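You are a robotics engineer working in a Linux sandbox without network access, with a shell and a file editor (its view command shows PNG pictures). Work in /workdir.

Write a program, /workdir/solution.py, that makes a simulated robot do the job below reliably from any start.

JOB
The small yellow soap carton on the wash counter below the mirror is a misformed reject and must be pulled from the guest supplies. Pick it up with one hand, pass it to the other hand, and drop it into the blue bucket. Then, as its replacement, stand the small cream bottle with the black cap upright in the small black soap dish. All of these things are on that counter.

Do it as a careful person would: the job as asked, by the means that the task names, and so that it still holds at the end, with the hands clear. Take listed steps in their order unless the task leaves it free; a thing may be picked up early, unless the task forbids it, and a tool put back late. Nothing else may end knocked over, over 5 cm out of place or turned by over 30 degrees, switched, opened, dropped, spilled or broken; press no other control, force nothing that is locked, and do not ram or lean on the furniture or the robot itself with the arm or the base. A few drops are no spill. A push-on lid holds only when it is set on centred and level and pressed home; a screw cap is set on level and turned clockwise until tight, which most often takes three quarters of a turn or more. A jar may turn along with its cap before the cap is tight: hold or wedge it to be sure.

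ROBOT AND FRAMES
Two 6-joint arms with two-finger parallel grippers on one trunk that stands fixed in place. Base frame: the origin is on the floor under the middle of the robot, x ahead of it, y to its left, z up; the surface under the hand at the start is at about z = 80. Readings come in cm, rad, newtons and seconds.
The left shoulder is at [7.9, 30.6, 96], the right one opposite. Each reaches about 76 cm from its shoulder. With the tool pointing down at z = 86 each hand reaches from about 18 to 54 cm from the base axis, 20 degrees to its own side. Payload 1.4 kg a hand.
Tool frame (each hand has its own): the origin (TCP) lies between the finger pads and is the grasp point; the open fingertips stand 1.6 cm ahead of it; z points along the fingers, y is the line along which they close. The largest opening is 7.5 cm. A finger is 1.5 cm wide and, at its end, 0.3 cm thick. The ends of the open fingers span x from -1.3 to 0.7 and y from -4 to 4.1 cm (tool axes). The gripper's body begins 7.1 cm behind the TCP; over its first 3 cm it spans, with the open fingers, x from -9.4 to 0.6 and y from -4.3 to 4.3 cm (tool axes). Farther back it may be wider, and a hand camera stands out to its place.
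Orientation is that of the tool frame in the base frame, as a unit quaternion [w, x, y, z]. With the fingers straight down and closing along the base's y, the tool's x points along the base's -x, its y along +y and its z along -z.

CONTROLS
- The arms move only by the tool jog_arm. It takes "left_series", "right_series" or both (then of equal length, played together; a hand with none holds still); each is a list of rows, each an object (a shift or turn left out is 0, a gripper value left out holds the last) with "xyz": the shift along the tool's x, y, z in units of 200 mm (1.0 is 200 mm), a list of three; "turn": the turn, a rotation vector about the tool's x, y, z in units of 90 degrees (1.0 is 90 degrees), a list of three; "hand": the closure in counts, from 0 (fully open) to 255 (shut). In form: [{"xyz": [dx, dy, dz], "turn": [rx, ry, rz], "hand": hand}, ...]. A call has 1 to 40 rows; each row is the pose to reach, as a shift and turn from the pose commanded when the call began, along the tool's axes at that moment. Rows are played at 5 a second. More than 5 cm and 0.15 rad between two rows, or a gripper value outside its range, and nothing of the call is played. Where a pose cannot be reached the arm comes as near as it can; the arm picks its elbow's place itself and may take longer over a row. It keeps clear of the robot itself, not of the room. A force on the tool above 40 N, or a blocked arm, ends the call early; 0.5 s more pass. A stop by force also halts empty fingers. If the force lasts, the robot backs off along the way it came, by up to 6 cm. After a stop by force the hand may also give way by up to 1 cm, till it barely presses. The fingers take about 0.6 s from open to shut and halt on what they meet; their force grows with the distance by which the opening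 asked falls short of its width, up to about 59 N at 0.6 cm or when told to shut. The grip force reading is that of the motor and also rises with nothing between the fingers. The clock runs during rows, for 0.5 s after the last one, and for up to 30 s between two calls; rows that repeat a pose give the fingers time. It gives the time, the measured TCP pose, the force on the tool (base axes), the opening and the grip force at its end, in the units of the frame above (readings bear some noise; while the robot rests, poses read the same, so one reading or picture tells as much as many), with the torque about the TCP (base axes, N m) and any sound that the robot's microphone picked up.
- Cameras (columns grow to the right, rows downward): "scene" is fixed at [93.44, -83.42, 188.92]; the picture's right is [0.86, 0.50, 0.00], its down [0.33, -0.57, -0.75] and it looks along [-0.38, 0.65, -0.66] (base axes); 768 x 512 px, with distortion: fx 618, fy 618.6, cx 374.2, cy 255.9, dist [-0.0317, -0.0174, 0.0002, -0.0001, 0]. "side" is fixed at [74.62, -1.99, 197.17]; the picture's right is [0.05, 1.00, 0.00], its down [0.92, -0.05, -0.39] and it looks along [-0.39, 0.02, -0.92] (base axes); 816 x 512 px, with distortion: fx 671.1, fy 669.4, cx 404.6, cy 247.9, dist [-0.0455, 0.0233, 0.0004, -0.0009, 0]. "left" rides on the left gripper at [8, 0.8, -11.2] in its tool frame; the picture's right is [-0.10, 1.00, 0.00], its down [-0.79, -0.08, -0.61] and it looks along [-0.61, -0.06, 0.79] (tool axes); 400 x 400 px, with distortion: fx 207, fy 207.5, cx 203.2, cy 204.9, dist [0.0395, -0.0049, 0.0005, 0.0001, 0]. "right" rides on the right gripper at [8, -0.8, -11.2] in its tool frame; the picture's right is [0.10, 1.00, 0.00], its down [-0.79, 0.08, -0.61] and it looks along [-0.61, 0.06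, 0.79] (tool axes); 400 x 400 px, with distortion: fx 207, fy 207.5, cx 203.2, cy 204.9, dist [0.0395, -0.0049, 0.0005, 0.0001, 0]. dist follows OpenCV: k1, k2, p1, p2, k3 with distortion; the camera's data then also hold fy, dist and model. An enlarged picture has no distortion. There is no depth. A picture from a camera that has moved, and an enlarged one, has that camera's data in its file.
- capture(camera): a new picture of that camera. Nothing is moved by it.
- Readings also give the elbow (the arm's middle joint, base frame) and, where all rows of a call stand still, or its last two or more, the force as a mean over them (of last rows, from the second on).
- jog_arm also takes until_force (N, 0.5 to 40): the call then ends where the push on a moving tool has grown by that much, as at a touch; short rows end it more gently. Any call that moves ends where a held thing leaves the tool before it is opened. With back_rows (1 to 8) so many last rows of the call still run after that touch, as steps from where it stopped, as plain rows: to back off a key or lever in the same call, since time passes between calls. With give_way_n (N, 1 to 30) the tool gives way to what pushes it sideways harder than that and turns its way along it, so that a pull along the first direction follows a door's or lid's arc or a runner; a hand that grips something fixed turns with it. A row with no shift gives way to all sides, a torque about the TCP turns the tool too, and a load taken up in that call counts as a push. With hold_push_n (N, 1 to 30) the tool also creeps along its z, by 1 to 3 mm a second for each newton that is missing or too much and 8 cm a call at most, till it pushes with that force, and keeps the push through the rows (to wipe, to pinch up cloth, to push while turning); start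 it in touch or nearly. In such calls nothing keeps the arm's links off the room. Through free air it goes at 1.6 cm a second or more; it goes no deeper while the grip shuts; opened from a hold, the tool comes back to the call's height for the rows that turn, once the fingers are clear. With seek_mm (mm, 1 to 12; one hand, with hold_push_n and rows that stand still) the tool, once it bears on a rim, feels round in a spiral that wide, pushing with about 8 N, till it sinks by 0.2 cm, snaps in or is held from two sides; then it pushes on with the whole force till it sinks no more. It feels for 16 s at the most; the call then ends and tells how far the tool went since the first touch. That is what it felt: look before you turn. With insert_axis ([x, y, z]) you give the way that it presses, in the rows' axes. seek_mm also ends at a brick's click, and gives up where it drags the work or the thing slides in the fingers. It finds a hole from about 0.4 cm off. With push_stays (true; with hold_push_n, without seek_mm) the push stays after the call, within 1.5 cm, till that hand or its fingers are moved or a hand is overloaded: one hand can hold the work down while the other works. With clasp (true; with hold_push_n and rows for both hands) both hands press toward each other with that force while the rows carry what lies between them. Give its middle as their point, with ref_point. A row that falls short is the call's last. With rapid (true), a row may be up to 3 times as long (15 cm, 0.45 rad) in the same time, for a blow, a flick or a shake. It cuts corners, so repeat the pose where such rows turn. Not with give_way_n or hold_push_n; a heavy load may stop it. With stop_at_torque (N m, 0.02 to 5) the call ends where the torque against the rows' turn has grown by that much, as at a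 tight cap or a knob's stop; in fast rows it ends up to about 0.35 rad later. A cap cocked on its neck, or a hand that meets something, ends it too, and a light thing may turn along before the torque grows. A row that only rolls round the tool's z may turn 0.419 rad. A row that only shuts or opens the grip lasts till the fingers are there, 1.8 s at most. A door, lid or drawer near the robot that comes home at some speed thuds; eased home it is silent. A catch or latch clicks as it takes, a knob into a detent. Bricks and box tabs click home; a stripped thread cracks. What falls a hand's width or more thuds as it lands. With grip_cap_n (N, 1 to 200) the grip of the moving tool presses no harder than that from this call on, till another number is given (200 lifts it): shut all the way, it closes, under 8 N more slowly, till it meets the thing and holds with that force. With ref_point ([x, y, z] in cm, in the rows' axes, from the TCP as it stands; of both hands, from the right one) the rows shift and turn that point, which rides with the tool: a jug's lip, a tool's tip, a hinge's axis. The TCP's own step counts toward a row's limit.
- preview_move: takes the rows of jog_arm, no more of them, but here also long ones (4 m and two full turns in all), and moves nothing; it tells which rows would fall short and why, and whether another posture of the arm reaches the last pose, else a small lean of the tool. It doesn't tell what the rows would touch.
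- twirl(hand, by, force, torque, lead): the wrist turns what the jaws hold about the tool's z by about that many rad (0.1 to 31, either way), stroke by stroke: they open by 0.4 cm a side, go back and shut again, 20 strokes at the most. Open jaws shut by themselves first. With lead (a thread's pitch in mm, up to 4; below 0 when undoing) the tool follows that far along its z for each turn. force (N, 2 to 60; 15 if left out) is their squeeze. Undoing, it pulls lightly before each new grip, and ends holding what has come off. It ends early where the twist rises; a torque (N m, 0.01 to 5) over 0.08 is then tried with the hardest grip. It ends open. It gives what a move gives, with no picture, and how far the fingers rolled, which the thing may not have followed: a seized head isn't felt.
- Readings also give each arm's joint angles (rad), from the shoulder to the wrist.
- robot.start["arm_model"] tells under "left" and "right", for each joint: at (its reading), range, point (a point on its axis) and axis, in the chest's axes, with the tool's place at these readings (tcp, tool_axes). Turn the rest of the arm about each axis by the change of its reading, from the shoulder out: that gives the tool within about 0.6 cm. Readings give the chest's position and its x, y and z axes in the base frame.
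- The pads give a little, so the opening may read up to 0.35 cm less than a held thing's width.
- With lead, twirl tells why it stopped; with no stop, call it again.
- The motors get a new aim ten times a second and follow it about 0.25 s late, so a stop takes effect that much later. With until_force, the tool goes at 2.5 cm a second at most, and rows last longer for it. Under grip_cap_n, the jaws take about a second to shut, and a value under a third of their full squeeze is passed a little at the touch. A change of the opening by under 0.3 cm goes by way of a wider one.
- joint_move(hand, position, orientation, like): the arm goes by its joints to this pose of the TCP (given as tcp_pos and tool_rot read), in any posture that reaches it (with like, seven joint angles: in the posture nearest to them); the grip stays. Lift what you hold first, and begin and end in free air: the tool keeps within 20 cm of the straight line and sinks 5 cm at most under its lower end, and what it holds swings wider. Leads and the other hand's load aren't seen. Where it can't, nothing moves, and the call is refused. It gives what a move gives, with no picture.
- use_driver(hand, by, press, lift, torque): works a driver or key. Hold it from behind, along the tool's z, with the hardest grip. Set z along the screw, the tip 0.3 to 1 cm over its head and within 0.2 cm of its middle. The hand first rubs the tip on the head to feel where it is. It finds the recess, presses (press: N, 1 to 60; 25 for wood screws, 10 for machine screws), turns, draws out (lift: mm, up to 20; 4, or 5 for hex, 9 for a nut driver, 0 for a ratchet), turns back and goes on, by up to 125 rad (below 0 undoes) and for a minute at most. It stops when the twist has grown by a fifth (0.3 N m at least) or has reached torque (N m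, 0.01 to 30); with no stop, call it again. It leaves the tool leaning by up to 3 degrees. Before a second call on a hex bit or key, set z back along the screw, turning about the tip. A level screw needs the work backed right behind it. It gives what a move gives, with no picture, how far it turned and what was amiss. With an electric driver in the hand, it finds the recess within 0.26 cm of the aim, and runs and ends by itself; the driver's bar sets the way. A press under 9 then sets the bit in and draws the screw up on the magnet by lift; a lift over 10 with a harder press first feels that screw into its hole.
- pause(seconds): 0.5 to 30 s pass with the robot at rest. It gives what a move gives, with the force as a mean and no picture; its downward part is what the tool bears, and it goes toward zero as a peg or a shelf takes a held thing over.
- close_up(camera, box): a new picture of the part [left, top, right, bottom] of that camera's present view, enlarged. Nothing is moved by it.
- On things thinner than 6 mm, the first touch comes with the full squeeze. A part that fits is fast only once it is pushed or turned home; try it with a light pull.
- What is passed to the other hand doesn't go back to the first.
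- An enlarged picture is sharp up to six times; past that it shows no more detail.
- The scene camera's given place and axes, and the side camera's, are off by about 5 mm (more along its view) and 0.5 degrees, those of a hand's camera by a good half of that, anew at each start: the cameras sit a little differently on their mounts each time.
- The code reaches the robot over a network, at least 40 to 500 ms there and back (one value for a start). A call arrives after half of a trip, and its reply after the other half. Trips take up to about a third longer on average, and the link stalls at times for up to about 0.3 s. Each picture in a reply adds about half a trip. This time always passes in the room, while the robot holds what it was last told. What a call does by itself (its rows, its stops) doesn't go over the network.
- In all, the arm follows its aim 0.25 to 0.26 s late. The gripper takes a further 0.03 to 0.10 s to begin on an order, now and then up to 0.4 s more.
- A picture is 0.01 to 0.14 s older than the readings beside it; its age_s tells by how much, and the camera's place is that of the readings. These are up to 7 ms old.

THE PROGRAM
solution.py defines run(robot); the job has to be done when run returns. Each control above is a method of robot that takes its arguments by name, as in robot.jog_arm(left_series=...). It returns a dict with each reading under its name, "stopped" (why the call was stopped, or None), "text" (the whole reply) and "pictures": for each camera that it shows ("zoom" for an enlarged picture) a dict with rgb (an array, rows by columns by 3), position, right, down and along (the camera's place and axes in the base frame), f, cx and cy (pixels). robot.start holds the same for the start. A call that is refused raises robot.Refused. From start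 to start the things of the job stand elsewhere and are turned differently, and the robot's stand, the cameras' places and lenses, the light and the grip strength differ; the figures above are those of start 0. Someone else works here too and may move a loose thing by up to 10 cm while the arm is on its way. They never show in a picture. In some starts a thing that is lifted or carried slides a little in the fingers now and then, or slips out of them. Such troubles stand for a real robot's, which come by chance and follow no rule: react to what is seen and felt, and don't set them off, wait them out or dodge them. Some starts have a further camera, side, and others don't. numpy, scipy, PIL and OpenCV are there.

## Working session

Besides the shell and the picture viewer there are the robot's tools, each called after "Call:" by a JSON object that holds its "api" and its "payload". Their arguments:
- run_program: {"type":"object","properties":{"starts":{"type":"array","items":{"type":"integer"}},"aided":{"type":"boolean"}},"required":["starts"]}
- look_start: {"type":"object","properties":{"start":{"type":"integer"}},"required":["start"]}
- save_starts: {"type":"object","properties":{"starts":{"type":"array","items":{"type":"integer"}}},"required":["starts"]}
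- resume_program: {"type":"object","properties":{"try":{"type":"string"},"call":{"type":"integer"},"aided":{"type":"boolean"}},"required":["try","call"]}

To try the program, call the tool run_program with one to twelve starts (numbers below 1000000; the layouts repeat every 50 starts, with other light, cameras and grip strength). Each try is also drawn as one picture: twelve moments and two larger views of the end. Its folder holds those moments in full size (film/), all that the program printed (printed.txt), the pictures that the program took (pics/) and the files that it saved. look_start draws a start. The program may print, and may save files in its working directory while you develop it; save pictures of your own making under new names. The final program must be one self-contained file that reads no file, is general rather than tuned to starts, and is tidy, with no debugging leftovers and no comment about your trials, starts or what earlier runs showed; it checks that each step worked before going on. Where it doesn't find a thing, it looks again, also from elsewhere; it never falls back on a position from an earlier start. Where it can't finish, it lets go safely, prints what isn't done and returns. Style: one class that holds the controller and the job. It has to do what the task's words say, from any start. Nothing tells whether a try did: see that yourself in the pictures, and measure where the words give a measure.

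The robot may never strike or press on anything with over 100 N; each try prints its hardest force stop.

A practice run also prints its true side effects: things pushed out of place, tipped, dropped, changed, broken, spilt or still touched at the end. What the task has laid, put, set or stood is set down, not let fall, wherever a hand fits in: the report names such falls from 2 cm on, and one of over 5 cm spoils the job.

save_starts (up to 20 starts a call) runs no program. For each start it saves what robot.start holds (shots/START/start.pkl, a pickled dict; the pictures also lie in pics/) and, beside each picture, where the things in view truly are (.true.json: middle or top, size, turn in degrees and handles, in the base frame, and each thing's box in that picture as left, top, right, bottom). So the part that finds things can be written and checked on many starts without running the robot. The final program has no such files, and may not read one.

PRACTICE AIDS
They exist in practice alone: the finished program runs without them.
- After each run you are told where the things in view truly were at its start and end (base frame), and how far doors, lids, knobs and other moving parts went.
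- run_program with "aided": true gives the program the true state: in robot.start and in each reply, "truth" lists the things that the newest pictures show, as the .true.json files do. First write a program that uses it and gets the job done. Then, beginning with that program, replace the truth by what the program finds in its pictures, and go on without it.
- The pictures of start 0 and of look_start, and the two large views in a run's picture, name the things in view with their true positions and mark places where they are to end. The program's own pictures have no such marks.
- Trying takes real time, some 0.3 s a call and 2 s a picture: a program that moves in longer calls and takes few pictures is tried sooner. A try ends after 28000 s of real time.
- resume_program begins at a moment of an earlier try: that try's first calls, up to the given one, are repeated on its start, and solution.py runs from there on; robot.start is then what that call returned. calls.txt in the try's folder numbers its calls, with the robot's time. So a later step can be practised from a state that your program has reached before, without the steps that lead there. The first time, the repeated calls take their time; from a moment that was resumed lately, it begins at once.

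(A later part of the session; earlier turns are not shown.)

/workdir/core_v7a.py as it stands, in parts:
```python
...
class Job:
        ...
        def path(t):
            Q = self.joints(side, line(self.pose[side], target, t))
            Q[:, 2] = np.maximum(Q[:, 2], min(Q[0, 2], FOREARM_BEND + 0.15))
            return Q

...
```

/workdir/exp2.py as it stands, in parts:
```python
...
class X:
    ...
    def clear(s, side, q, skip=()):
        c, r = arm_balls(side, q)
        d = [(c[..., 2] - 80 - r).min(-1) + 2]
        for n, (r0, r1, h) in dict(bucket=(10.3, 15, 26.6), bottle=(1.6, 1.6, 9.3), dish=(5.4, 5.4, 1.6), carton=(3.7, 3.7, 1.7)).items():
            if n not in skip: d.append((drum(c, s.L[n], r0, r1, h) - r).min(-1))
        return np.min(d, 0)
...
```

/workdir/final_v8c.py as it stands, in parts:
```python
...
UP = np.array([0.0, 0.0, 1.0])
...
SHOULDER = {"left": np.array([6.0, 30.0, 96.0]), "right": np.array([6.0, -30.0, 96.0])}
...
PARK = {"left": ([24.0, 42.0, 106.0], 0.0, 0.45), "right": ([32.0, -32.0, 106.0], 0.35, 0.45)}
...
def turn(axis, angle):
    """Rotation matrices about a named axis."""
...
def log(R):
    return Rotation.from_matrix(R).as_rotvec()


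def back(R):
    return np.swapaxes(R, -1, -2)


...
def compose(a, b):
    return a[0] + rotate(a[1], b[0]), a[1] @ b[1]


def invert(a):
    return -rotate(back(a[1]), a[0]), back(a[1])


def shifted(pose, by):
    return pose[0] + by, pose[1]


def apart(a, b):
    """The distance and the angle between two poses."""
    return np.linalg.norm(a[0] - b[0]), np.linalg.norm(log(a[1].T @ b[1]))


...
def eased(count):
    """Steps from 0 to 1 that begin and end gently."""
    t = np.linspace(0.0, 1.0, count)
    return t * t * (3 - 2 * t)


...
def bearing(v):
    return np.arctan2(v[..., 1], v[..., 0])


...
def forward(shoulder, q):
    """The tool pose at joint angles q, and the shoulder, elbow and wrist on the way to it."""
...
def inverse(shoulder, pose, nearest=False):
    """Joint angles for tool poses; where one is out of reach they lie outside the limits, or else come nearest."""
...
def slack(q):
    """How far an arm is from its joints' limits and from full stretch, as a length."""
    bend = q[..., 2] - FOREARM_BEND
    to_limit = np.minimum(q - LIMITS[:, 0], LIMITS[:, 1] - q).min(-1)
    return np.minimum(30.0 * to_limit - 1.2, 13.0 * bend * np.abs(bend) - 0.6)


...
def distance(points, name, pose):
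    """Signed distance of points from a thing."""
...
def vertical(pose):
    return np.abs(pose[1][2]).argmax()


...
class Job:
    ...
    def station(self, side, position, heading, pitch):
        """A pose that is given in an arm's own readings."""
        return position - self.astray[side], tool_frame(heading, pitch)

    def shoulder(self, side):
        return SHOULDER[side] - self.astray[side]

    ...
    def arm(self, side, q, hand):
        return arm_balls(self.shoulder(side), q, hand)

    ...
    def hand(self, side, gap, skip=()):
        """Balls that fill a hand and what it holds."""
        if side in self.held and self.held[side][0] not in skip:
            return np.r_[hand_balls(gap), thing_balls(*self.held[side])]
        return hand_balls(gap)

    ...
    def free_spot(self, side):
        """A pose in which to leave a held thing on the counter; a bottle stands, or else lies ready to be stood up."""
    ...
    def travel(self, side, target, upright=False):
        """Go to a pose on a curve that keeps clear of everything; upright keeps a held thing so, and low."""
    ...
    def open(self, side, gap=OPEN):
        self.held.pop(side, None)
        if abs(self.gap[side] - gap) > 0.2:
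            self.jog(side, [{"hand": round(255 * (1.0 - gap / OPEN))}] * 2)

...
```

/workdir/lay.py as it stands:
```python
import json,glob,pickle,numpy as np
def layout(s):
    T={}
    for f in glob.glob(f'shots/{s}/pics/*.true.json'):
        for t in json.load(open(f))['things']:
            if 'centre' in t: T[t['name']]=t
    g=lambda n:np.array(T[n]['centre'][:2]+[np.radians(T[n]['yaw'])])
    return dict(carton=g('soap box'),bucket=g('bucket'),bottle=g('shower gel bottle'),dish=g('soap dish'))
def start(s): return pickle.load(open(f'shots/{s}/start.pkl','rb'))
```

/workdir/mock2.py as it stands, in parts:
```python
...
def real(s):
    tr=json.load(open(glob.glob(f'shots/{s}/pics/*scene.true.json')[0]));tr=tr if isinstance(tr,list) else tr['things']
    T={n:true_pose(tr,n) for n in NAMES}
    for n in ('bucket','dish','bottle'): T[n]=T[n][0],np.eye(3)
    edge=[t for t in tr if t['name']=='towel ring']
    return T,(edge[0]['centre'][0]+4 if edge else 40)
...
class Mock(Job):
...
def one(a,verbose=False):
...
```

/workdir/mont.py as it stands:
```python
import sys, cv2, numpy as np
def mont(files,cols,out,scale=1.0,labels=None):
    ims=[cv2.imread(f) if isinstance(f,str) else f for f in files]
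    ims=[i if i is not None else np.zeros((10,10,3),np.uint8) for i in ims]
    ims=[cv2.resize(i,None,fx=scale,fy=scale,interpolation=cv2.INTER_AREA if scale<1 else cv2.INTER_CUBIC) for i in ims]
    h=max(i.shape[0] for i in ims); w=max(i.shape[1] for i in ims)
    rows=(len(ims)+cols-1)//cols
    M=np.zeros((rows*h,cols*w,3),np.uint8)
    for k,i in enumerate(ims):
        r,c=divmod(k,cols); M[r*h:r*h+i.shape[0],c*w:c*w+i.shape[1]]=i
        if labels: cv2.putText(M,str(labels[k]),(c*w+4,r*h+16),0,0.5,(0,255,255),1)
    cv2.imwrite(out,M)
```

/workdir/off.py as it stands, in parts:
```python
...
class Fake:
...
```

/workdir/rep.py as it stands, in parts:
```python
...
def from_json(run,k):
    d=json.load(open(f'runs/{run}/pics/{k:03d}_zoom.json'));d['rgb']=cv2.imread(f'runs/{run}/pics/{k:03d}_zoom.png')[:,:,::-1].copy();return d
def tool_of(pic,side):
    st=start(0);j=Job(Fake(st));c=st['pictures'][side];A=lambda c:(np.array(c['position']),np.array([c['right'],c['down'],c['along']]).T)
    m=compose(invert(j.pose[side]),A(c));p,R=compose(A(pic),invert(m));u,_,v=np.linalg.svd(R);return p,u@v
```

```bash
cd /workdir && cat dev.py; cat mock2.py; cat rep.py; cat show.py
```

```text
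# ---------------- development tail ----------------
import pickle, time, traceback
np.set_printoptions(precision=2, suppress=True, linewidth=200)
NAMES = {'carton': 'soap box', 'bottle': 'shower gel bottle', 'dish': 'soap dish', 'bucket': 'bucket'}
OPTS = dict()


class Dev(Job):
    def __init__(s, robot):
        s.last = robot.start; s.t = 0; s.pics = []; s.fits = []; s.truth = None; s.fmax = 0
        super().__init__(robot)
        if OPTS.get('noside') and 'side' in s.fixed: s.fixed.remove('side')
        jog = robot.jog_arm
        def spy(**k):
            r = jog(**k); s.t = r['time_s']; s.last = r
            extra = {a: b for a, b in r.items() if not any(a.endswith(e) for e in ('_pos', '_rot', '_force', '_moment', '_width', 'angles', '_elbow', 'pictures', 'text', 'time_s', 'position', 'axes', 'truth', 'z of', 'mean force', 'so far')) and b}
            F = max(np.linalg.norm(r[h + '_wrist_force']) for h in HANDS); s.fmax = max(s.fmax, F)
            if F > 13: s.say('  FORCE', r['left_wrist_force'], r['right_wrist_force'])
            if extra: s.say('  reply', extra.get('stopped'), extra.get('heard'), r['left_gripper_width'], r['right_gripper_width'])
            return r
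        close = robot.close_up
        def spy2(**k):
            r = close(**k); s.truth = r.get('truth'); return r
        class R: pass
        s.robot = R(); s.robot.jog_arm = spy; s.robot.close_up = spy2; s.robot.Refused = robot.Refused; s.robot.start = robot.start
        s.robot.pause = robot.pause

    def say(s, *a): s.lines.append(f'{s.t:6.1f} ' + ' '.join(str(x) for x in a))
    lines = []

    def picture(s, camera):
        p = super().picture(camera)
        s.pics.append(dict(cam=camera, pic=p, t=s.t, pose=dict(s.pose), gap=dict(s.gap), held=dict(s.held), things=dict(s.things), mount=dict(s.mount), tone=dict(s.tone), lost=set(s.lost), edge=s.edge, astray=dict(s.astray), truth=s.truth))
        p['index'] = len(s.pics) - 1
        return p

    def view(s, camera, picture, sought, *a):
        v = super().view(camera, picture, sought, *a); v['index'] = picture['index']; return v

    def note(s, view, name, r, how):
        if r[1] is None: s.say(f'  {how} #{view["index"]} {view["camera"]} {name} none'); return
        s.fits.append(dict(index=view['index'], name=name, score=r[0], pose=r[1], how=how, lens={k: v for k, v in view.items() if k != 'planes'}))
        T = [t for t in s.pics[view['index']]['truth'] or [] if t['name'] == NAMES.get(name) and 'centre' in t]
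        err = r[2][0] - T[0]['centre'] if T else ''
        s.say(f'  {how} #{view["index"]} {view["camera"]} {name} {r[0]:.2f}', r[2][0], 'err', err, 'swing', np.degrees(log(r[1][1] @ r[2][1].T)).round(1))

    depth = 0
    def detect(s, view, name, *a):
        s.depth += 1; r = super().detect(view, name, *a); s.depth -= 1; s.note(view, name, r[0] if r else (0, None, None), 'detect'); return r

    def fit(s, view, name, *a, **k):
        r = super().fit(view, name, *a, **k)
        if not s.depth: s.note(view, name, r, 'fit')
        return r

    def follow(s, side, path, pace):
        Q = path(np.linspace(0, 1, 80)); m, r = s.arm(side, Q, s.hand(side, s.gap[side]))
        if pace > 1:
            D = {n: distance(m, n, p) - r for n, p in s.things.items()}
            s.say('  path slack %.1f' % slack(Q).min(), *['%s %.1f@%d/ball%d' % (n, d.min(), *np.unravel_index(d.argmin(), d.shape)) for n, d in D.items() if d.min() < 3.5])
        super().follow(side, path, pace)

    def move(s, side, target, *a, **k):
        import sys
        if sys._getframe(1).f_code.co_name == 'travel': s.say('  short %.1f' % apart(s.pose[side], target)[0])
        try: super().move(side, target, *a, **k)
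        finally: s.say('  move', side, 'at', s.pose[side][0], 'off', s.pose[side][0] - target[0], '%.1f' % np.degrees(apart(s.pose[side], target)[1]), 'F', np.array(s.last[side + '_wrist_force']))


def topple(s):
    """Practice only: skip the carton, and let go of the bottle while it leans, so that it falls."""
    s.prepare(); s.passed = s.discarded = True; s.survey(); s.require('bottle')
    while 'right' not in s.held:
        try: s.recover(); s.require('bottle'); s.pick('bottle')
        except RuntimeError: pass
    rng = np.random.default_rng(int(s.things['dish'][0][0] * 100))
    g = s.held['right'][1]
    for k in range(999):
        u = rng.uniform(0.1, 0.6); P = (1 - u) * s.pose['right'][0] + u * s.things['dish'][0]; P[2] = 85.0; P[0] = np.clip(P[0], 52, 57)
        if OPTS['topple'] == 2: P = s.things['dish'][0] + np.r_[rng.uniform(-3, 3, 2), 5.2]
        elif np.linalg.norm((P - s.things['carton'][0])[:2]) < 12 and k < 500: continue
        R = exp(0.5 * turn('z', rng.uniform(0, 6.3))[:, 0]) @ turn('z', rng.uniform(0, 6.3))
        tool = compose((P, R), invert(g))
        if s.room('right', s.joints('right', tool), OPEN, ('bottle', 'counter')) > 2: break
    try:
        s.travel('right', shifted(tool, 2.5 * UP), True); s.move('right', tool)
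        s.jog('right', [{'hand': 0}] * 4)
    except RuntimeError: pass
    s.held = {}; s.lost.add('bottle'); s.things['bottle'] = P, np.eye(3)
    s.way_out['right'] = s.pose['right'][0] + way_off(s.pose['right'], True); s.say('TOPPLED')


def skewtest(s):
    """Practice only: shut the jaws on the carton askew and see what it does."""
    s.prepare(); s.survey()
    yaw = lambda: [(t['centre'], t['yaw'], t['tilt']) for t in s.truth if t['name'] == 'soap box']
    for wide, skew in ((0, 0.4), (0, 0.55), (1, 0.22), (0, 0.7)):
        def grips():
            p, R = s.things['carton']
            sign, k, pitch = grid((-1.0, 1.0), (-skew, skew), (0.8,))
            u = R.T[wide] * sign[:, None]
            behind = np.maximum(0.5 * CARTON[wide] - 2.0, 0.0) + 0.25 * np.cos(pitch) + 0.9 * np.sin(pitch)
            height = 1.6 * np.cos(pitch) + 0.6 * np.sin(pitch) + 0.2 - 0.85
            back_ = turn('z', bearing(u) + k)[..., 0]
            near = np.maximum(0.5 * CARTON[wide] - 2.0, 0.0) * 0.5
            return (p - near * u - (behind - 2 * near)[:, None] * back_ + height[:, None] * UP, tool_frame(bearing(u) + k, pitch)), 0 * k
        s.carton_grips = grips
        try:
            s.recover(); s.lost.add('carton'); s.require('carton')
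            for _ in range(2):
                planned = s.things['carton']; tool, way, room = s.best_grip('right', 'carton')
                if room < 0: raise RuntimeError('no room')
                s.travel('right', shifted(tool, way)); seen = s.sight('right', 'carton')
            grip = compose(invert(planned), tool)
            seen = s.close_in('right', 'carton', seen, grip, way, (0.45, 0.0))
            before = yaw(); s.jog('right', [{'hand': 255}] * 4, grip_cap_n=GRIP_FORCE); s.picture('right')
            print(wide, skew, 'heading %.0f' % np.degrees(bearing(s.pose['right'][1][:, 2])), before, 'gap', s.gap['right'], yaw())
            low = s.pose['right']; s.move('right', shifted(low, 3 * UP)); s.picture('right'); print('   lifted', s.gap['right'], yaw())
            s.move('right', low); s.open('right'); s.withdraw('right')
        except RuntimeError as e: print(wide, skew, e)


def wrap(name):
    def f(s, *a, **k):
        if name != 'recover': s.say(name, *[x if isinstance(x, (str, float)) else (x[0], 'z', x[1][:, 2]) if isinstance(x, tuple) and len(x) == 2 and hasattr(x[1], 'shape') else '' for x in a])
        try: r = getattr(Job, name)(s, *a, **k)
        except RuntimeError as e:
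            if not hasattr(e, 'said'): e.said = 1; s.say('!!', e)
            raise
        if name in ('grasp', 'open'): s.say('  gap', s.gap)
        if name == 'inspect':
            T = [t for t in s.truth or [] if t['name'] == NAMES[s.held[a[0]][0]] and 'centre' in t]
            s.say('  grip', s.held[a[0]][1][0], np.degrees(log(s.held[a[0]][1][1])).round(0), 'true', (T[0]['centre'] - s.pose[a[0]][0]) @ s.pose[a[0]][1] if T else '', 'tilt', T[0]['tilt'] if T else '')
        if name == 'align': s.say('  astray', s.astray)
        if name == 'calibrate': s.say('  mount', s.mount[a[0]])
        return r
    setattr(Dev, name, f)
for n in 'align find pick set_down release hand_over drop stand_bottle travel grasp open inspect calibrate close_in recover'.split(): wrap(n)


def run(robot):
    j = Dev(robot)
    try:
        if OPTS.get('topple'): topple(j)
        if OPTS.get('skew'): skewtest(j)
        else: j.run()
    except Exception: print(traceback.format_exc()[-600:])
    finally:
        open('trace.txt', 'w').write('\n'.join(j.lines) + '\n')
        for p in j.pics: p['pic'] = dict(p['pic'], rgb=cv2.imencode('.png', p['pic']['rgb'])[1])
        pickle.dump(dict(pics=j.pics, fits=j.fits), open('log.pkl', 'wb'))
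        print('END', j.t, 'passed', j.passed, 'discarded', j.discarded, 'placed', j.placed, 'pics', len(j.pics), 'F %.0f' % j.fmax)
"""Kinematic mock with a true world apart from what the program believes."""
from off import *
import io,contextlib,json,glob
from multiprocessing import Pool
RAD=dict(carton=3.6,bottle=1.6,dish=5.4,bucket=11.5)
def real(s):
    tr=json.load(open(glob.glob(f'shots/{s}/pics/*scene.true.json')[0]));tr=tr if isinstance(tr,list) else tr['things']
    T={n:true_pose(tr,n) for n in NAMES}
    for n in ('bucket','dish','bottle'): T[n]=T[n][0],np.eye(3)
    edge=[t for t in tr if t['name']=='towel ring']
    return T,(edge[0]['centre'][0]+4 if edge else 40)
def synth(rng):
    while 1:
        e=rng.choice([35,40,45]);o=np.array([e,rng.choice([-5,0,5])])
        box=dict(carton=((3.7,-21),(24,.5)),bottle=((8.5,-15),(28,2.5)),dish=((5.6,-35.5),(24.3,-13)),bucket=((11,16),(20.6,23.6)))
        P={n:o+rng.uniform(*b) for n,b in box.items()}
        sep={('carton','bottle'):7.4,('carton','dish'):12,('bottle','dish'):10.6,('carton','bucket'):20.5,('bottle','bucket'):18.5,('dish','bucket'):32}
        if any(np.linalg.norm(P[a]-P[b])<d for (a,b),d in sep.items()): continue
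        if any(np.linalg.norm(P[n]-[6,-30])>70 for n in ('carton','bottle','dish')): continue
        T={n:(np.r_[p,rests(n,2)[0]],np.eye(3)) for n,p in P.items()};T['carton']=T['carton'][0],turn('z',rng.uniform(0,6.3))
        return T,float(e)
def moved(T,edge,name,rng,lo=5,hi=10):
    for _ in range(500):
        a=rng.uniform(0,6.283);p=T[name][0]+rng.uniform(lo,hi)*np.array([np.cos(a),np.sin(a),0])
        if edge+RAD[name]+1<p[0]<edge+27-RAD[name]+1.5 and all(np.linalg.norm((p-q[0])[:2])>RAD[name]+RAD[n]+1.5 for n,q in T.items() if n!=name):
            return p,turn('z',rng.normal()*.1*(name=='carton'))@T[name][1]
    return T[name]
ST=start(0)
class Mock(Job):
    def setup(s,T,edge,rng,err=1):
        s.T=dict(T);s.E=edge;s.r=rng;s.edge=edge+rng.normal()*.7;s.log=[];s.on={};s.mover=None;s.clear={};s.hit=[];s.slip=None;s.n=0
        side=rng.random()<.5;s.fixed=['scene']
        s.ef=np.r_[rng.normal(size=2)*(.6 if side else 1.2),0]*err
        s.ea=dict(right=np.array([rng.uniform(-.6,1.4),rng.uniform(-1.3,2.3),rng.uniform(-2,2.2)])*err,left=np.array([rng.uniform(-1,1.4),rng.uniform(-2,2),rng.uniform(-2.6,3.7)])*err)
        s.J={h:rng.normal(size=(3,6))*np.r_[[.012]*3,[.35]*3]*err for h in HANDS}
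        for h in HANDS: s.pose[h]=s.station(h,*PARK[h])
        s.ready=True;s.S={h:exp(np.r_[rng.normal(size=2)*.035,0]*err) for h in HANDS}
    def err(s,h,pose=None):
        p,R=pose or s.pose[h]
        x=np.concatenate([p-[55,-12,88],R[...,2]-[.6,.2,-.7]],-1)
        return s.ea[h]+x@s.J[h].T-s.astray[h]     # believed minus true
    def true_tool(s,h): return s.pose[h][0]-s.err(h),s.S[h].T@s.pose[h][1]
    def swung(s,h,o): return o if h not in HANDS else (s.pose[h][0]+s.S[h]@(o[0]-s.pose[h][0]),s.S[h]@o[1])
    def true_of(s,n):
        for h,(m,g) in s.on.items():
            if m==n: return compose(s.true_tool(h),g)
        return s.T.get(n)
    def follow(s,side,path,pace):
        s.n+=1
        Q=path(eased(30));(P,R),_=forward(s.shoulder(side),Q)
        hand=hand_balls(s.gap[side]);nh=len(hand)
        if side in s.on: hand=np.r_[hand,thing_balls(*s.on[side])]
        m,r=s.arm(side,Q,hand);k=len(hand);m[:,:k]=P[:,None]+(m[:,:k]-P[:,None])@s.S[side];m=m-s.err(side,(P,R))[:,None]
        o=OTHER[side];mo,ro=s.arm(o,s.joints(o,s.pose[o]),hand_balls(s.gap[o]));mo=mo-s.err(o)
        import sys
        names=[];f=sys._getframe(1)
        while f: names.append(f.f_code.co_name);f=f.f_back
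        ctx='/'.join([n for n in names if n in('hover','pick','close_in','hand_over','drop','stand_bottle','set_down','release','find','withdraw','travel','park')][::-1])
        own=np.r_[0:nh,len(hand):len(r)]
        for n,pose in s.T.items():
            k=own if (n=='dish' and 'stand' in ctx or 'withdraw' in ctx) else slice(None)
            g=float((distance(m[:,k],n,pose)-r[k]).min())
            if not(('close_in' in ctx or 'withdraw' in ctx or ctx=='pick') and n==s.target): s.note(n,g,ctx)
        s.note('counter',float((m[:,own,2]-r[own]).min()-80)+(1.0 if 'close_in' in ctx or 'withdraw' in ctx or 'release' in ctx else 0),ctx)
        if not('hand_over/close_in' in ctx or 'withdraw' in ctx): s.note('arm',float(between((m,r),(mo,ro)).min()),ctx)
        s.note('slack',float(slack(Q).min())+1,ctx)
        s.pose[side]=P[-1],R[-1]
        if s.mover and s.mover in s.T and np.linalg.norm(s.true_tool(side)[0]-s.T[s.mover][0])<s.trigger and (s.mover!='dish' or s.discarded) and (s.mover!='bottle' or s.discarded):
            s.T[s.mover]=moved(s.T,s.E,s.mover,s.r);s.log.append('mv');s.mover=None
    target=None
    def note(s,n,g,ctx):
        s.clear[n]=min(s.clear.get(n,9),g)
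        if g<0: s.hit.append(f'{n}:{ctx}:{g:.1f}')
    def jog(s,side,rows,**k):
        h=rows[-1].get('hand')
        if h is None: return
        if h<255:
            s.gap[side]=OPEN*(1-h/255)
            if side in s.on:
                n=s.on[side][0];p,R=s.true_of(n);del s.on[side]
                if s.on: return
                if n=='carton' and sideways((p,R),s.T['bucket'])<10: s.heard='thud';s.log.append('in');return
                up=vertical((p,R));z=rests(n,up if n=='carton' or up==2 else 0)[0]
                if n=='bottle' and sideways((p,R),s.T['dish'])<3.5: z+=.5
                s.fall=p[2]-z;s.note('fall',2-s.fall,n)
                v=R[:,up]*np.sign(R[2,up]);ax=np.cross(v,UP)
                s.T[n]=np.r_[p[:2],z],exp(ax)@R
        else:
            n,w,g=s._w;tool=s.true_tool(side);p,R=compose(invert(tool),s.true_of(n))
            if np.linalg.norm((p-g[0])*[1,.6,1])>1.2: s.gap[side]=0.;s.log.append('miss');return
            s.gap[side]=w;s.on[side]=n,None;s.T.pop(n,None);s._p=p*[1,0,1];s._R=R
    def grasp(s,side,name,pose,width):
        s._w=name,width,compose(invert(s.pose[side]),pose);r=super().grasp(side,name,pose,width);s.on[side]=name,(s._p,s.held[side][1][1] if name=='carton' else s._R);s.log.append(side[0].upper()+name[0]+('' if r else '~'));return r
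    def picture(s,c): return dict(camera=c)
    def view(s,c,*a): return dict(camera=c)
    def obs(s,c,n):
        t=s.true_of(n)
        if t is None: return None
        if c not in HANDS: return shifted(t,s.ef+np.r_[s.r.normal(size=2)*.3,0])
        p,R=s.true_tool(c);d=(t[0]-p)@R-[8,0,-11.2];x,y,z=d[1],d@[-.79,0,-.61],d@[-.61,0,.79]
        if max(abs(x),abs(y))>.9*z: return None
        return shifted(t,s.err(c)+s.r.normal(size=3)*.006*z)
    def detect(s,view,name,reach):
        o=s.obs(view['camera'],name) if name in s.T else None;last=s.things.get(name)
        if o is not None and (name in s.lost or not last or np.abs(o[0]-last[0])[:2].max()<reach+.8 and vertical(o)==vertical(last)): return [(.7,s.swung(view['camera'],o),o)]
        return [(.1,last,last)] if last else []
    def track(s,side,pic,name,pose,scale=1.):
        o=s.obs(side,name)
        if o is not None: o=s.swung(side,o)
        if o is None or apart(o,pose)[0]>1.8: return .1,pose
        return .7,(nearest_twin(o,pose) if name=='carton' else (o[0],pose[1]) if name=='dish' or standing(name,o) else o)
    def offered(s,side,pic):
        o=s.obs(side,'carton')
        if o is None or apart(o,s.carried('right'))[0]>7: raise RuntimeError('offered not seen')
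        return s.swung(side,o)
    def inspect(s,side): g=s.held[side][1];s.held[side]=s.on[side][0],(s.on[side][1][0],g[1]);return apart(g,s.held[side][1])[0]>1.2,False
    def hover(s,w):
        r=super().hover(w);s.target=r[1];return r
    def release(s,side,*a): s.target=s.held[side][0];super().release(side,*a)
    def set_down(s,side):
        n=s.held[side][0];super().set_down(side);s.log.append('up' if standing(n,s.things[n]) else 'lay')
def one(a,verbose=False):
    mode,s,k=a;rng=np.random.default_rng([s,k]);t=time.time()
    T,edge=real(s) if s<30 else synth(rng)
    j=Mock(Fake(ST));j.setup(T,edge,rng,0 if 'exact' in mode else 1)
    if 'moved' in mode: j.mover=('carton','carton','bottle','dish')[(k+s)%4];j.trigger=rng.uniform(8,25)
    j.survey(['bucket'])
    if 'lying' in mode:
        del j.T['carton'];j.passed=j.discarded=True;u=rng.uniform(0,.8);j.survey()
        j.T['bottle']=(1-u)*T['bottle'][0]+u*T['dish'][0],np.eye(3);j.things['bottle']=j.T['bottle'];j.lost.add('bottle')
        p=moved(j.T,edge+3,'bottle',rng,4,9)[0];j.T['bottle']=np.r_[p[:2],81.55],turn('z',rng.uniform(0,6.3))@turn('y',np.pi/2)
        if distance(thing_balls('bottle',j.T['bottle'])[:,:3],'dish',T['dish']).min()<1.7: return None
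    info={n:p[0][:2].round().tolist() for n,p in j.T.items()};info['yaw']=round(np.degrees(bearing(T['carton'][1][:,0])));info['edge']=edge
    out=io.StringIO()
    if verbose: return j
    with contextlib.redirect_stdout(out):
        try: j.run()
        except Exception:
            import traceback;print('CRASH    '+traceback.format_exc()[-300:])
    ok=j.placed and 'in' in j.log and 'bottle' in j.T and sideways(j.T['bottle'],j.T['dish'])<1.9
    return dict(s=s,k=k,ok=ok,log=j.log,said=out.getvalue().splitlines(),info=info,clear=j.clear,hit=j.hit,t=time.time()-t,n=j.n)
def report(R):
    from collections import Counter
    print('ok',sum(r['ok'] for r in R),'of',len(R),'time %.1f'%np.mean([r['t'] for r in R]),'moves %.0f'%np.mean([r['n'] for r in R]),'with hits',sum(bool(r['hit']) for r in R))
    print({n:np.percentile([r['clear'].get(n,9) for r in R],[0,5,25]).round(1).tolist() for n in ('carton','bottle','dish','bucket','counter','arm','slack','fall')})
    print(Counter(' '.join(r['log']) for r in R if r['ok']).most_common(10));print(Counter(x[9:] for r in R for x in set(r['said']) if 'Not done' not in x))
    print(Counter(x for r in R for x in set(h.rsplit(':',1)[0] for h in r['hit'])))
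    for r in [r for r in R if not r['ok']][:12]: print('FAIL',r['s'],r['k'],r['info'],' '.join(r['log'][:10]),sorted(set(x[9:] for x in r['said'] if 'Not done' not in x)))
    for r in [r for r in R if r['hit']][:12]: print('HIT',r['s'],r['k'],' '.join(r['log'][:10]),r['hit'][:3])
if __name__=='__main__':
    mode=sys.argv[1];S=eval(sys.argv[2]);n=int(sys.argv[3])
    with Pool(2) as pool: R=[r for r in pool.map(one,[(mode,s,k) for s in S for k in range(n)],1) if r]
    pickle.dump(R,open(f'v/mock_{mode}.pkl','wb'));report(R)
from show import *
import json
def from_json(run,k):
    d=json.load(open(f'runs/{run}/pics/{k:03d}_zoom.json'));d['rgb']=cv2.imread(f'runs/{run}/pics/{k:03d}_zoom.png')[:,:,::-1].copy();return d
def tool_of(pic,side):
    st=start(0);j=Job(Fake(st));c=st['pictures'][side];A=lambda c:(np.array(c['position']),np.array([c['right'],c['down'],c['along']]).T)
    m=compose(invert(j.pose[side]),A(c));p,R=compose(A(pic),invert(m));u,_,v=np.linalg.svd(R);return p,u@v
from off import *
import glob
def load(run):
    f=glob.glob(f'runs/{run}*/log.pkl')[0] if not run.startswith('runs') else run+'/log.pkl'
    L=pickle.load(open(f,'rb'))
    for p in L['pics']: p['pic']['rgb']=cv2.imdecode(p['pic']['rgb'],1)
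    return L
def show(L,idx,cols=4,size=380,out='v/m1.png',crop=None):
    ims=[];lab=[]
    for i in idx:
        p=L['pics'][i];rgb=p['pic']['rgb'];sc=size/rgb.shape[1]*(400/crop if crop else 1)
        im=cv2.resize(bright(rgb),None,fx=sc,fy=sc,interpolation=cv2.INTER_CUBIC);t=f'#{i} {p["cam"]} t{p["t"]:.0f}'
        best={}
        for f in L['fits']:
            if f['index']==i and f['score']>best.get(f['name'],dict(score=-9))['score']: best[f['name']]=f
        for f in best.values(): draw(rgb,f['lens'],f['name'],f['pose'],None,sc,im);t+=f' {f["name"][:3]}{f["score"]:.2f}'
        if crop: x=int((200-crop/2)*sc);im=im[0:size,x:x+size]
        ims.append(im);lab.append(t)
    mont(ims,cols,out,1,lab)
def job_at(L,i,s=3):
    p=L['pics'][i];j=Job(Fake(start(s)))
    for k in ('pose','gap','held','things','mount','tone'): setattr(j,k,dict(p[k]))
    j.astray=dict(p.get('astray',j.astray))
    return j,p
def planes_im(v,k):
    P=v['planes'];return np.dstack([(P[...,DEPTH]<900)*140,P[...,k]*255,P[...,k]*255]).astype(np.uint8)
if __name__=='__main__':
    L=load(sys.argv[1]);idx=[]
    for a in sys.argv[2].split(','):
        idx+=list(range(int(a.split('-')[0]),int(a.split('-')[-1])+1))
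    if 'hand' in sys.argv: idx=[i for i in idx if i<len(L['pics']) and L['pics'][i]['cam'] in SIGN]
    show(L,idx,5 if len(idx)>8 else min(4,len(idx)),300 if len(idx)>8 else 380,crop=280 if 'crop' in sys.argv else None)
```

```bash
cd /workdir && ls shots | tr '\n' ' '; nproc; export OMP_NUM_THREADS=1 OPENBLAS_NUM_THREADS=1 MALLOC_TRIM_THRESHOLD_=1000000000 MALLOC_MMAP_THRESHOLD_=1000000000; cat off.py; time python mock2.py plain "[20]" 20
```

```text
0 1 10 11 12 13 14 15 16 17 18 19 2 20 21 22 23 24 25 26 27 28 29 3 4 5 6 7 8 9 2
import importlib, core, pickle, time, sys
from core import *
SIGN=HANDS
from lay import layout, start
from mont import mont
np.set_printoptions(precision=2,suppress=True,linewidth=200)
def bright(rgb,g=0.7): return (255*(rgb[:,:,::-1]/255.)**g).astype(np.uint8).copy()
class Fake:
    def __init__(s,st): s.start=st
def undist(p):
    K=np.array([[p['f'],0,p['cx']],[0,p['fy'],p['cy']],[0,0,1]]);K2=K.copy();K2[1,1]=p['f']
    q=dict(p);q['rgb']=cv2.undistort(p['rgb'],K,p['dist'],None,K2);return q
def draw(rgb,v,n,pose,size=None,scale=2.0,im=None):
    if im is None: im=cv2.resize(bright(rgb),None,fx=scale,fy=scale,interpolation=cv2.INTER_CUBIC)
    for part in parts(v,n,pose[1]):
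        at,_=outline(project(v,pose[0][None,None]+part[0]@pose[1].T),28,64)
        for u in (at[0,:,:2]+0.5)*scale-0.5: cv2.circle(im,(int(round(u[0])),int(round(u[1]))),1,(0,0,255),-1)
    if size is None: return im
    h=int(size*scale/2); c=np.clip(((project(v,pose[0])[:2]+0.5)*scale).astype(int),0,im.shape[1::-1])
    im=cv2.copyMakeBorder(im,h,h,h,h,0)
    return im[c[1]:c[1]+2*h,c[0]:c[0]+2*h]
NAMES={'carton':'soap box','bottle':'shower gel bottle','dish':'soap dish','bucket':'bucket'}
def true_pose(truth,n):
    for t in truth or []:
        if t['name']==NAMES[n] and 'centre' in t: return np.array(t['centre'])+[0,0,0.15*(n=='bottle')+0.05*(n=='carton')],turn('z',np.radians(t['yaw']))
ok 20 of 20 time 24.4 moves 34 with hits 2
{'carton': [2.1, 3.0, 4.1], 'bottle': [1.0, 1.6, 1.8], 'dish': [0.8, 1.0, 1.2], 'bucket': [-0.4, -0.2, 0.9], 'counter': [0.3, 0.3, 0.5], 'arm': [2.9, 4.4, 5.7], 'slack': [1.2, 1.5, 2.1], 'fall': [2.2, 2.3, 2.3]}
[('Rc~ lay Rc Lc in Rb', 19), ('Rb up Rc~ lay Rc Lc in Rb', 1)]
Counter({'the right hand cannot get at the carton': 1})
Counter({'bucket:pick/hover/hover/travel': 2, 'bucket:find/travel': 1})
HIT 20 5 Rc~ lay Rc Lc in Rb ['bucket:pick/hover/hover/travel:-0.1', 'bucket:pick/hover/hover/travel:-0.2']
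HIT 20 10 Rc~ lay Rc Lc in Rb ['bucket:pick/hover/hover/travel:-0.4', 'bucket:find/travel:-0.4']
real	4m11.664s
user	8m2.110s
sys	0m1.519s
```

View /workdir/runs/039_start170/film.png

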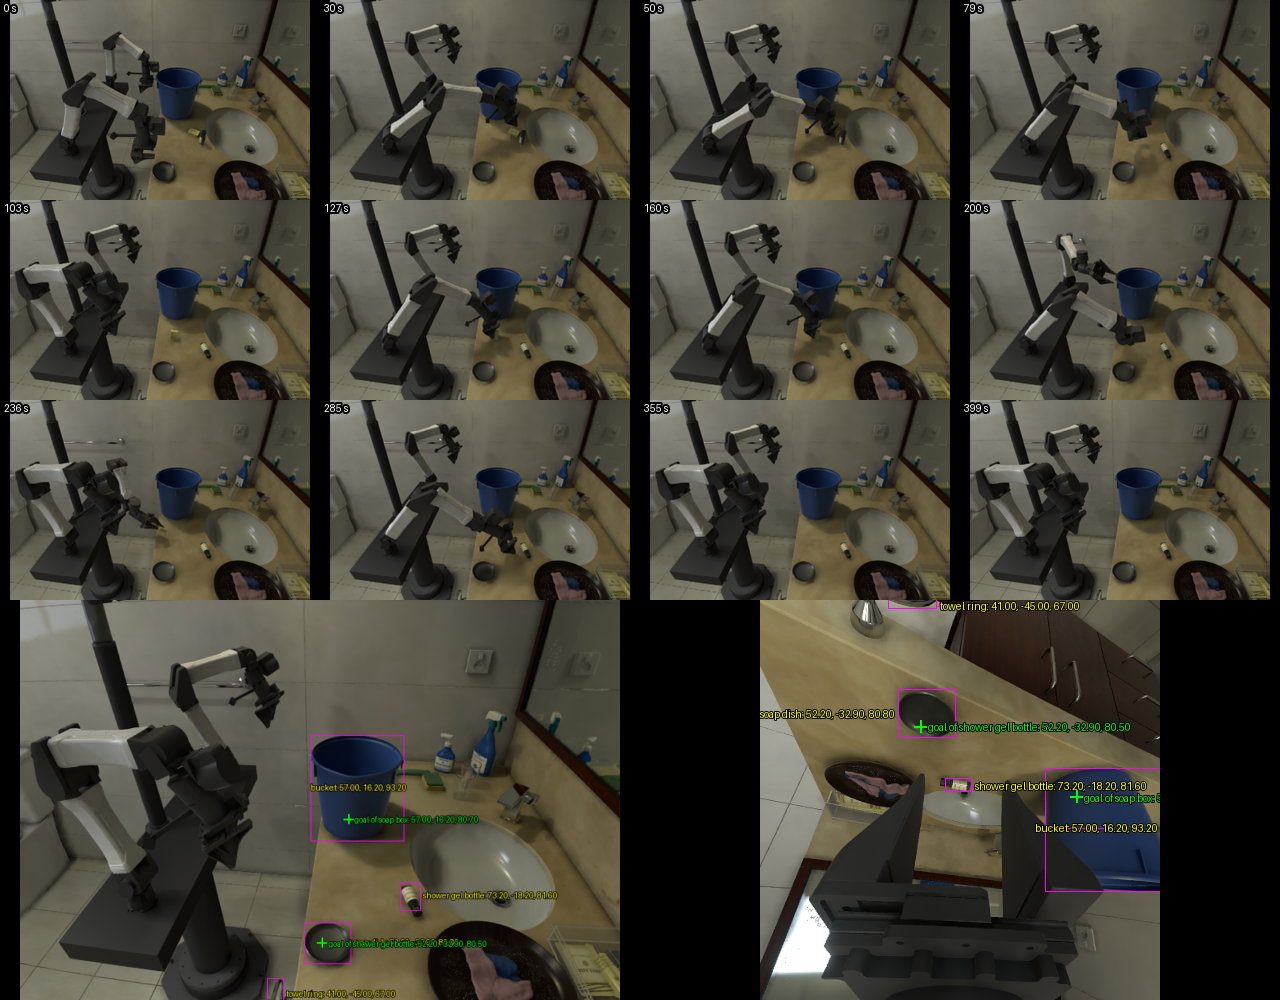

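```bash
cd /workdir && export OMP_NUM_THREADS=1 OPENBLAS_NUM_THREADS=1 MALLOC_TRIM_THRESHOLD_=1000000000 MALLOC_MMAP_THRESHOLD_=1000000000; ls runs/039_start170/pics | head -50 | tr '\n' ' '; cat > t_170.py <<'EOF'
from rep import *
run='039_start170'
import os
for k in range(0,60):
    f=f'runs/{run}/pics/{k:03d}_zoom.json'
    if not os.path.exists(f): continue
    p=from_json(run,k)
    if p['rgb'].shape[0]==400:
        P,R=tool_of(p,'right');q=inverse(SHOULDER['right'],(P,R))
        print(k,P,'z',R[:,2],'q',q,'slack %.1f'%slack(q))
    else: print(k,'fixed',p['rgb'].shape)
EOF
python t_170.py; grep -n "set_down" -A12 runs/040_start170/trace.txt | head -40
```

```text
000_left.json 000_left.png 000_right.json 000_right.png 000_scene.json 000_scene.png 000_side.json 000_side.png 001_zoom.json 001_zoom.png 002_zoom.json 002_zoom.png 005_zoom.json 005_zoom.png 006_zoom.json 006_zoom.png 007_zoom.json 007_zoom.png 008_zoom.json 008_zoom.png 009_zoom.json 009_zoom.png 012_zoom.json 012_zoom.png 013_zoom.json 013_zoom.png 014_zoom.json 014_zoom.png 018_zoom.json 018_zoom.png 019_zoom.json 019_zoom.png 020_zoom.json 020_zoom.png 025_zoom.json 025_zoom.png 029_zoom.json 029_zoom.png 033_zoom.json 033_zoom.png 037_zoom.json 037_zoom.png 045_zoom.json 045_zoom.png 050_zoom.json 050_zoom.png 051_zoom.json 051_zoom.png 054_zoom.json 054_zoom.png 1 [30.36 29.82 88.6 ] z [-0.   -0.01 -1.  ] q [ 1.12  1.32 -1.35  3.18  0.    1.32] slack -50.8
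2 [ 39.46 -30.11  88.41] z [-0.01 -0.01 -1.  ] q [ 0.    0.47  1.63  1.06  0.01 -0.  ] slack 13.0
5 [ 31.93 -31.81 105.66] z [ 0.41  0.15 -0.9 ] q [-0.13 -0.23  1.73  1.23 -0.2  -0.44] slack 7.7
6 fixed (512, 768, 3)
7 fixed (510, 816, 3)
8 fixed (512, 768, 3)
9 fixed (510, 816, 3)
12 [ 23.61  41.9  106.04] z [ 0.44  0.   -0.9 ] q [ 1.37  1.11 -2.01  3.94  0.44  1.54] slack -73.5
13 fixed (512, 768, 3)
14 fixed (510, 816, 3)
18 fixed (512, 768, 3)
19 fixed (510, 816, 3)
20 [67.32 -5.28 87.11] z [ 0.75  0.06 -0.66] q [0.43 1.17 0.64 0.51 0.26 0.23] slack 1.5
25 [67.19 -5.07 83.12] z [ 0.72  0.06 -0.69] q [0.44 1.27 0.57 0.53 0.25 0.23] slack 0.8
29 [67.59 -5.1  83.26] z [ 0.75  0.05 -0.66] q [0.44 1.23 0.66 0.43 0.27 0.22] slack 1.7
33 [67.5  -4.95 80.53] z [ 0.74  0.06 -0.67] q [0.44 1.27 0.68 0.38 0.26 0.22] slack 1.9
37 [67.03 -5.23 84.98] z [ 0.72  0.05 -0.7 ] q [0.44 1.27 0.49 0.62 0.26 0.22] slack 0.2
45 [ 56.19 -11.24  87.39] z [ 0.06  0.59 -0.8 ] q [ 0.11  0.95  1.09  0.94 -0.62  1.8 ] slack 6.2
50 fixed (512, 768, 3)
51 fixed (510, 816, 3)
54 fixed (512, 768, 3)
55 fixed (510, 816, 3)
56 [ 31.88 -31.89 106.12] z [ 0.43  0.14 -0.89] q [-0.12 -0.24  1.73  1.23 -0.19 -0.43] slack 7.8
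59 fixed (512, 768, 3)
```

```bash
cd /workdir && export OMP_NUM_THREADS=1 OPENBLAS_NUM_THREADS=1 MALLOC_TRIM_THRESHOLD_=1000000000 MALLOC_MMAP_THRESHOLD_=1000000000; cat > t_170b.py <<'EOF'
from rep import *
from mock2 import real
run='039_start170'
T,edge=real(20)
pose={k:tool_of(from_json(run,k),'right') for k in (33,37,45)}
class J(Job):
    def follow(s,side,path,pace):
        for count in range(6,300):
            Q=path(eased(count));(P,R),_=forward(s.shoulder(side),Q)
            steps=np.linalg.norm(np.diff(P,axis=0),axis=1),27.0*np.linalg.norm(log(back(R[:-1])@R[1:]),axis=1)
            if np.max(steps)<pace: break
        Q=path(np.linspace(0,1,200));m,r=s.arm(side,Q,s.hand(side,s.gap[side]))
        d=distance(m,'bottle',s.things['bottle'])-r;(P,R),_=forward(s.shoulder(side),Q)
        s.out=f'rows {count} way {steps[0].sum():.0f} turn {steps[1].sum()/27:.1f} slack {slack(Q).min():.1f} bottle {d.min():.1f}@{np.unravel_index(d.argmin(),d.shape)} start {d[0].min():.1f} zmax {P[:,2].max():.0f}'
        s.pose[side]=P[-1],R[-1]
for seed in range(int(sys.argv[1])):
    j=J(Fake(start(20)));j.rng=np.random.default_rng(seed);j.edge=edge
    j.astray['right']=np.array([0.3,0.3,-1.2])
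    j.things={n:p for n,p in T.items() if n!='carton'}
    j.pose['left']=j.station('left',*PARK['left'])
    sh=lambda p:shifted(p,-j.astray['right'])
    j.pose['right']=sh(pose[33]);j.gap['right']=4.2
    j.held['right']='carton',compose(invert(j.pose['right']),(T['carton'][0],turn('z',bearing(pose[33][1][:,2]))))
    j.pose['right']=sh(pose[37])
    if 'own' in sys.argv:
        rest=j.free_spot('right');target=shifted(compose(rest,invert(j.held['right'][1])),3*UP);info=f'rest {rest[0]} up {vertical(rest)}'
    else: target=sh(pose[45]);info=''
    try: j.travel('right',target);print(seed,j.out,info)
    except RuntimeError as e: print(seed,e)
EOF
python t_170b.py 20; python t_170b.py 12 own
```

```text
0 rows 50 way 64 turn 2.5 slack 0.2 bottle 1.5@(np.int64(10), np.int64(73)) start 3.8 zmax 110 
1 rows 42 way 35 turn 2.2 slack 0.2 bottle 3.2@(np.int64(10), np.int64(73)) start 3.8 zmax 100 
2 rows 68 way 43 turn 2.3 slack 0.2 bottle 3.8@(np.int64(0), np.int64(73)) start 3.8 zmax 95 
3 rows 57 way 40 turn 2.2 slack 0.2 bottle 3.4@(np.int64(4), np.int64(73)) start 3.8 zmax 97 
4 rows 49 way 32 turn 2.3 slack 0.2 bottle 3.8@(np.int64(0), np.int64(73)) start 3.8 zmax 93 
5 rows 56 way 37 turn 2.2 slack 0.2 bottle 3.5@(np.int64(4), np.int64(73)) start 3.8 zmax 96 
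6 rows 57 way 37 turn 2.3 slack 0.2 bottle 3.5@(np.int64(5), np.int64(73)) start 3.8 zmax 101 
7 rows 64 way 36 turn 2.2 slack 0.2 bottle 3.8@(np.int64(0), np.int64(73)) start 3.8 zmax 90 
8 rows 60 way 28 turn 2.3 slack 0.2 bottle 3.7@(np.int64(4), np.int64(73)) start 3.8 zmax 95 
9 rows 52 way 49 turn 2.4 slack 0.2 bottle 2.6@(np.int64(5), np.int64(73)) start 3.8 zmax 97 
10 rows 60 way 39 turn 2.2 slack 0.2 bottle 3.8@(np.int64(0), np.int64(73)) start 3.8 zmax 99 
11 rows 49 way 55 turn 2.2 slack 0.2 bottle 2.6@(np.int64(6), np.int64(73)) start 3.8 zmax 102 
12 rows 62 way 35 turn 2.2 slack 0.2 bottle 3.3@(np.int64(4), np.int64(73)) start 3.8 zmax 94 
13 rows 44 way 33 turn 2.2 slack 0.2 bottle 3.5@(np.int64(6), np.int64(73)) start 3.8 zmax 91 
14 rows 56 way 39 turn 2.2 slack 0.2 bottle 3.4@(np.int64(5), np.int64(73)) start 3.8 zmax 98 
15 rows 51 way 32 turn 2.2 slack 0.2 bottle 3.2@(np.int64(5), np.int64(73)) start 3.8 zmax 94 
16 rows 52 way 42 turn 2.3 slack 0.2 bottle 2.9@(np.int64(6), np.int64(73)) start 3.8 zmax 99 
17 rows 59 way 36 turn 2.3 slack 0.2 bottle 3.8@(np.int64(0), np.int64(73)) start 3.8 zmax 97 
18 rows 48 way 30 turn 2.2 slack 0.2 bottle 3.8@(np.int64(0), np.int64(73)) start 3.8 zmax 92 
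19 rows 47 way 47 turn 2.4 slack 0.2 bottle 3.0@(np.int64(6), np.int64(73)) start 3.8 zmax 103 
0 rows 69 way 77 turn 1.2 slack 0.2 bottle 1.9@(np.int64(5), np.int64(73)) start 3.8 zmax 118 rest [55.61 -9.27 80.85] up 2
1 rows 30 way 38 turn 1.0 slack 0.2 bottle 3.6@(np.int64(7), np.int64(73)) start 3.8 zmax 98 rest [55.61 -9.23 80.85] up 2
2 rows 50 way 63 turn 1.2 slack 0.2 bottle 2.7@(np.int64(7), np.int64(73)) start 3.8 zmax 111 rest [55.61 -9.24 80.85] up 2
3 rows 36 way 40 turn 1.0 slack 0.2 bottle 3.4@(np.int64(6), np.int64(73)) start 3.8 zmax 96 rest [55.58 -9.24 80.85] up 2
4 rows 54 way 66 turn 1.5 slack 0.2 bottle 3.0@(np.int64(7), np.int64(73)) start 3.8 zmax 109 rest [55.61 -9.24 80.85] up 2
5 rows 30 way 33 turn 1.2 slack 0.2 bottle 3.7@(np.int64(3), np.int64(73)) start 3.8 zmax 91 rest [55.6  -9.29 80.85] up 2
6 rows 27 way 30 turn 1.1 slack 0.2 bottle 3.8@(np.int64(0), np.int64(73)) start 3.8 zmax 90 rest [55.6  -9.29 80.85] up 2
7 rows 47 way 56 turn 1.1 slack 0.2 bottle 3.6@(np.int64(5), np.int64(73)) start 3.8 zmax 102 rest [55.6  -9.23 80.85] up 2
8 rows 77 way 91 turn 2.1 slack 0.2 bottle 2.0@(np.int64(9), np.int64(73)) start 3.8 zmax 128 rest [55.6  -9.23 80.85] up 2
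9 rows 29 way 41 turn 0.7 slack 0.2 bottle 3.8@(np.int64(0), np.int64(73)) start 3.8 zmax 100 rest [55.59 -9.28 80.85] up 2
10 rows 49 way 66 turn 1.5 slack 0.2 bottle 2.7@(np.int64(8), np.int64(73)) start 3.8 zmax 112 rest [55.62 -9.23 80.85] up 2
11 rows 38 way 35 turn 0.9 slack 0.2 bottle 3.8@(np.int64(0), np.int64(73)) start 3.8 zmax 92 rest [55.61 -9.24 80.85] up 2
```

```bash
cd /workdir && export OMP_NUM_THREADS=1 OPENBLAS_NUM_THREADS=1 MALLOC_TRIM_THRESHOLD_=1000000000 MALLOC_MMAP_THRESHOLD_=1000000000; cat > t_tvc.py <<'EOF'
"""collect travel problems from the mock"""
import mock2
from mock2 import *
PROB=[]
def travel(s,side,target,upright=False):
    if max(apart(s.pose[side],target)*np.array([1.,20.]))<1.5: return
    names=[];f=sys._getframe(1)
    while f: names.append(f.f_code.co_name);f=f.f_back
    ctx='/'.join([n for n in names if n in('hover','hand_over','drop','stand_bottle','set_down','find','park')][::-1])
    PROB.append(dict(side=side,target=target,upright=upright,ctx=ctx,**{k:dict(getattr(s,k)) for k in('pose','gap','held','things','astray')}))
    s.pose[side]=target
Mock.travel=travel
def col(a):
    PROB.clear();one(a);return [dict(p,a=a) for p in PROB]
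if __name__=='__main__':
    A=[('plain',s,0) for s in range(30)]+[('plain',s,k) for s in (20,25,28) for k in (1,2,3)]+[('moved',s,0) for s in range(100,125)]+[('lying',s,0) for s in range(100,108)]
    with Pool(2) as pool: R=sum(pool.map(col,A,1),[])
    pickle.dump(R,open('v/travels.pkl','wb'));print(len(R))
    from collections import Counter;print(Counter(p['ctx'] for p in R))
EOF
time python t_tvc.py
```

```text
883
Counter({'hover/hover': 238, 'stand_bottle': 144, 'hand_over': 126, 'drop/park': 126, 'drop': 126, 'park': 71, 'find': 27, 'set_down/set_down': 25})
real	1m19.732s
user	2m33.542s
sys	0m1.748s
```

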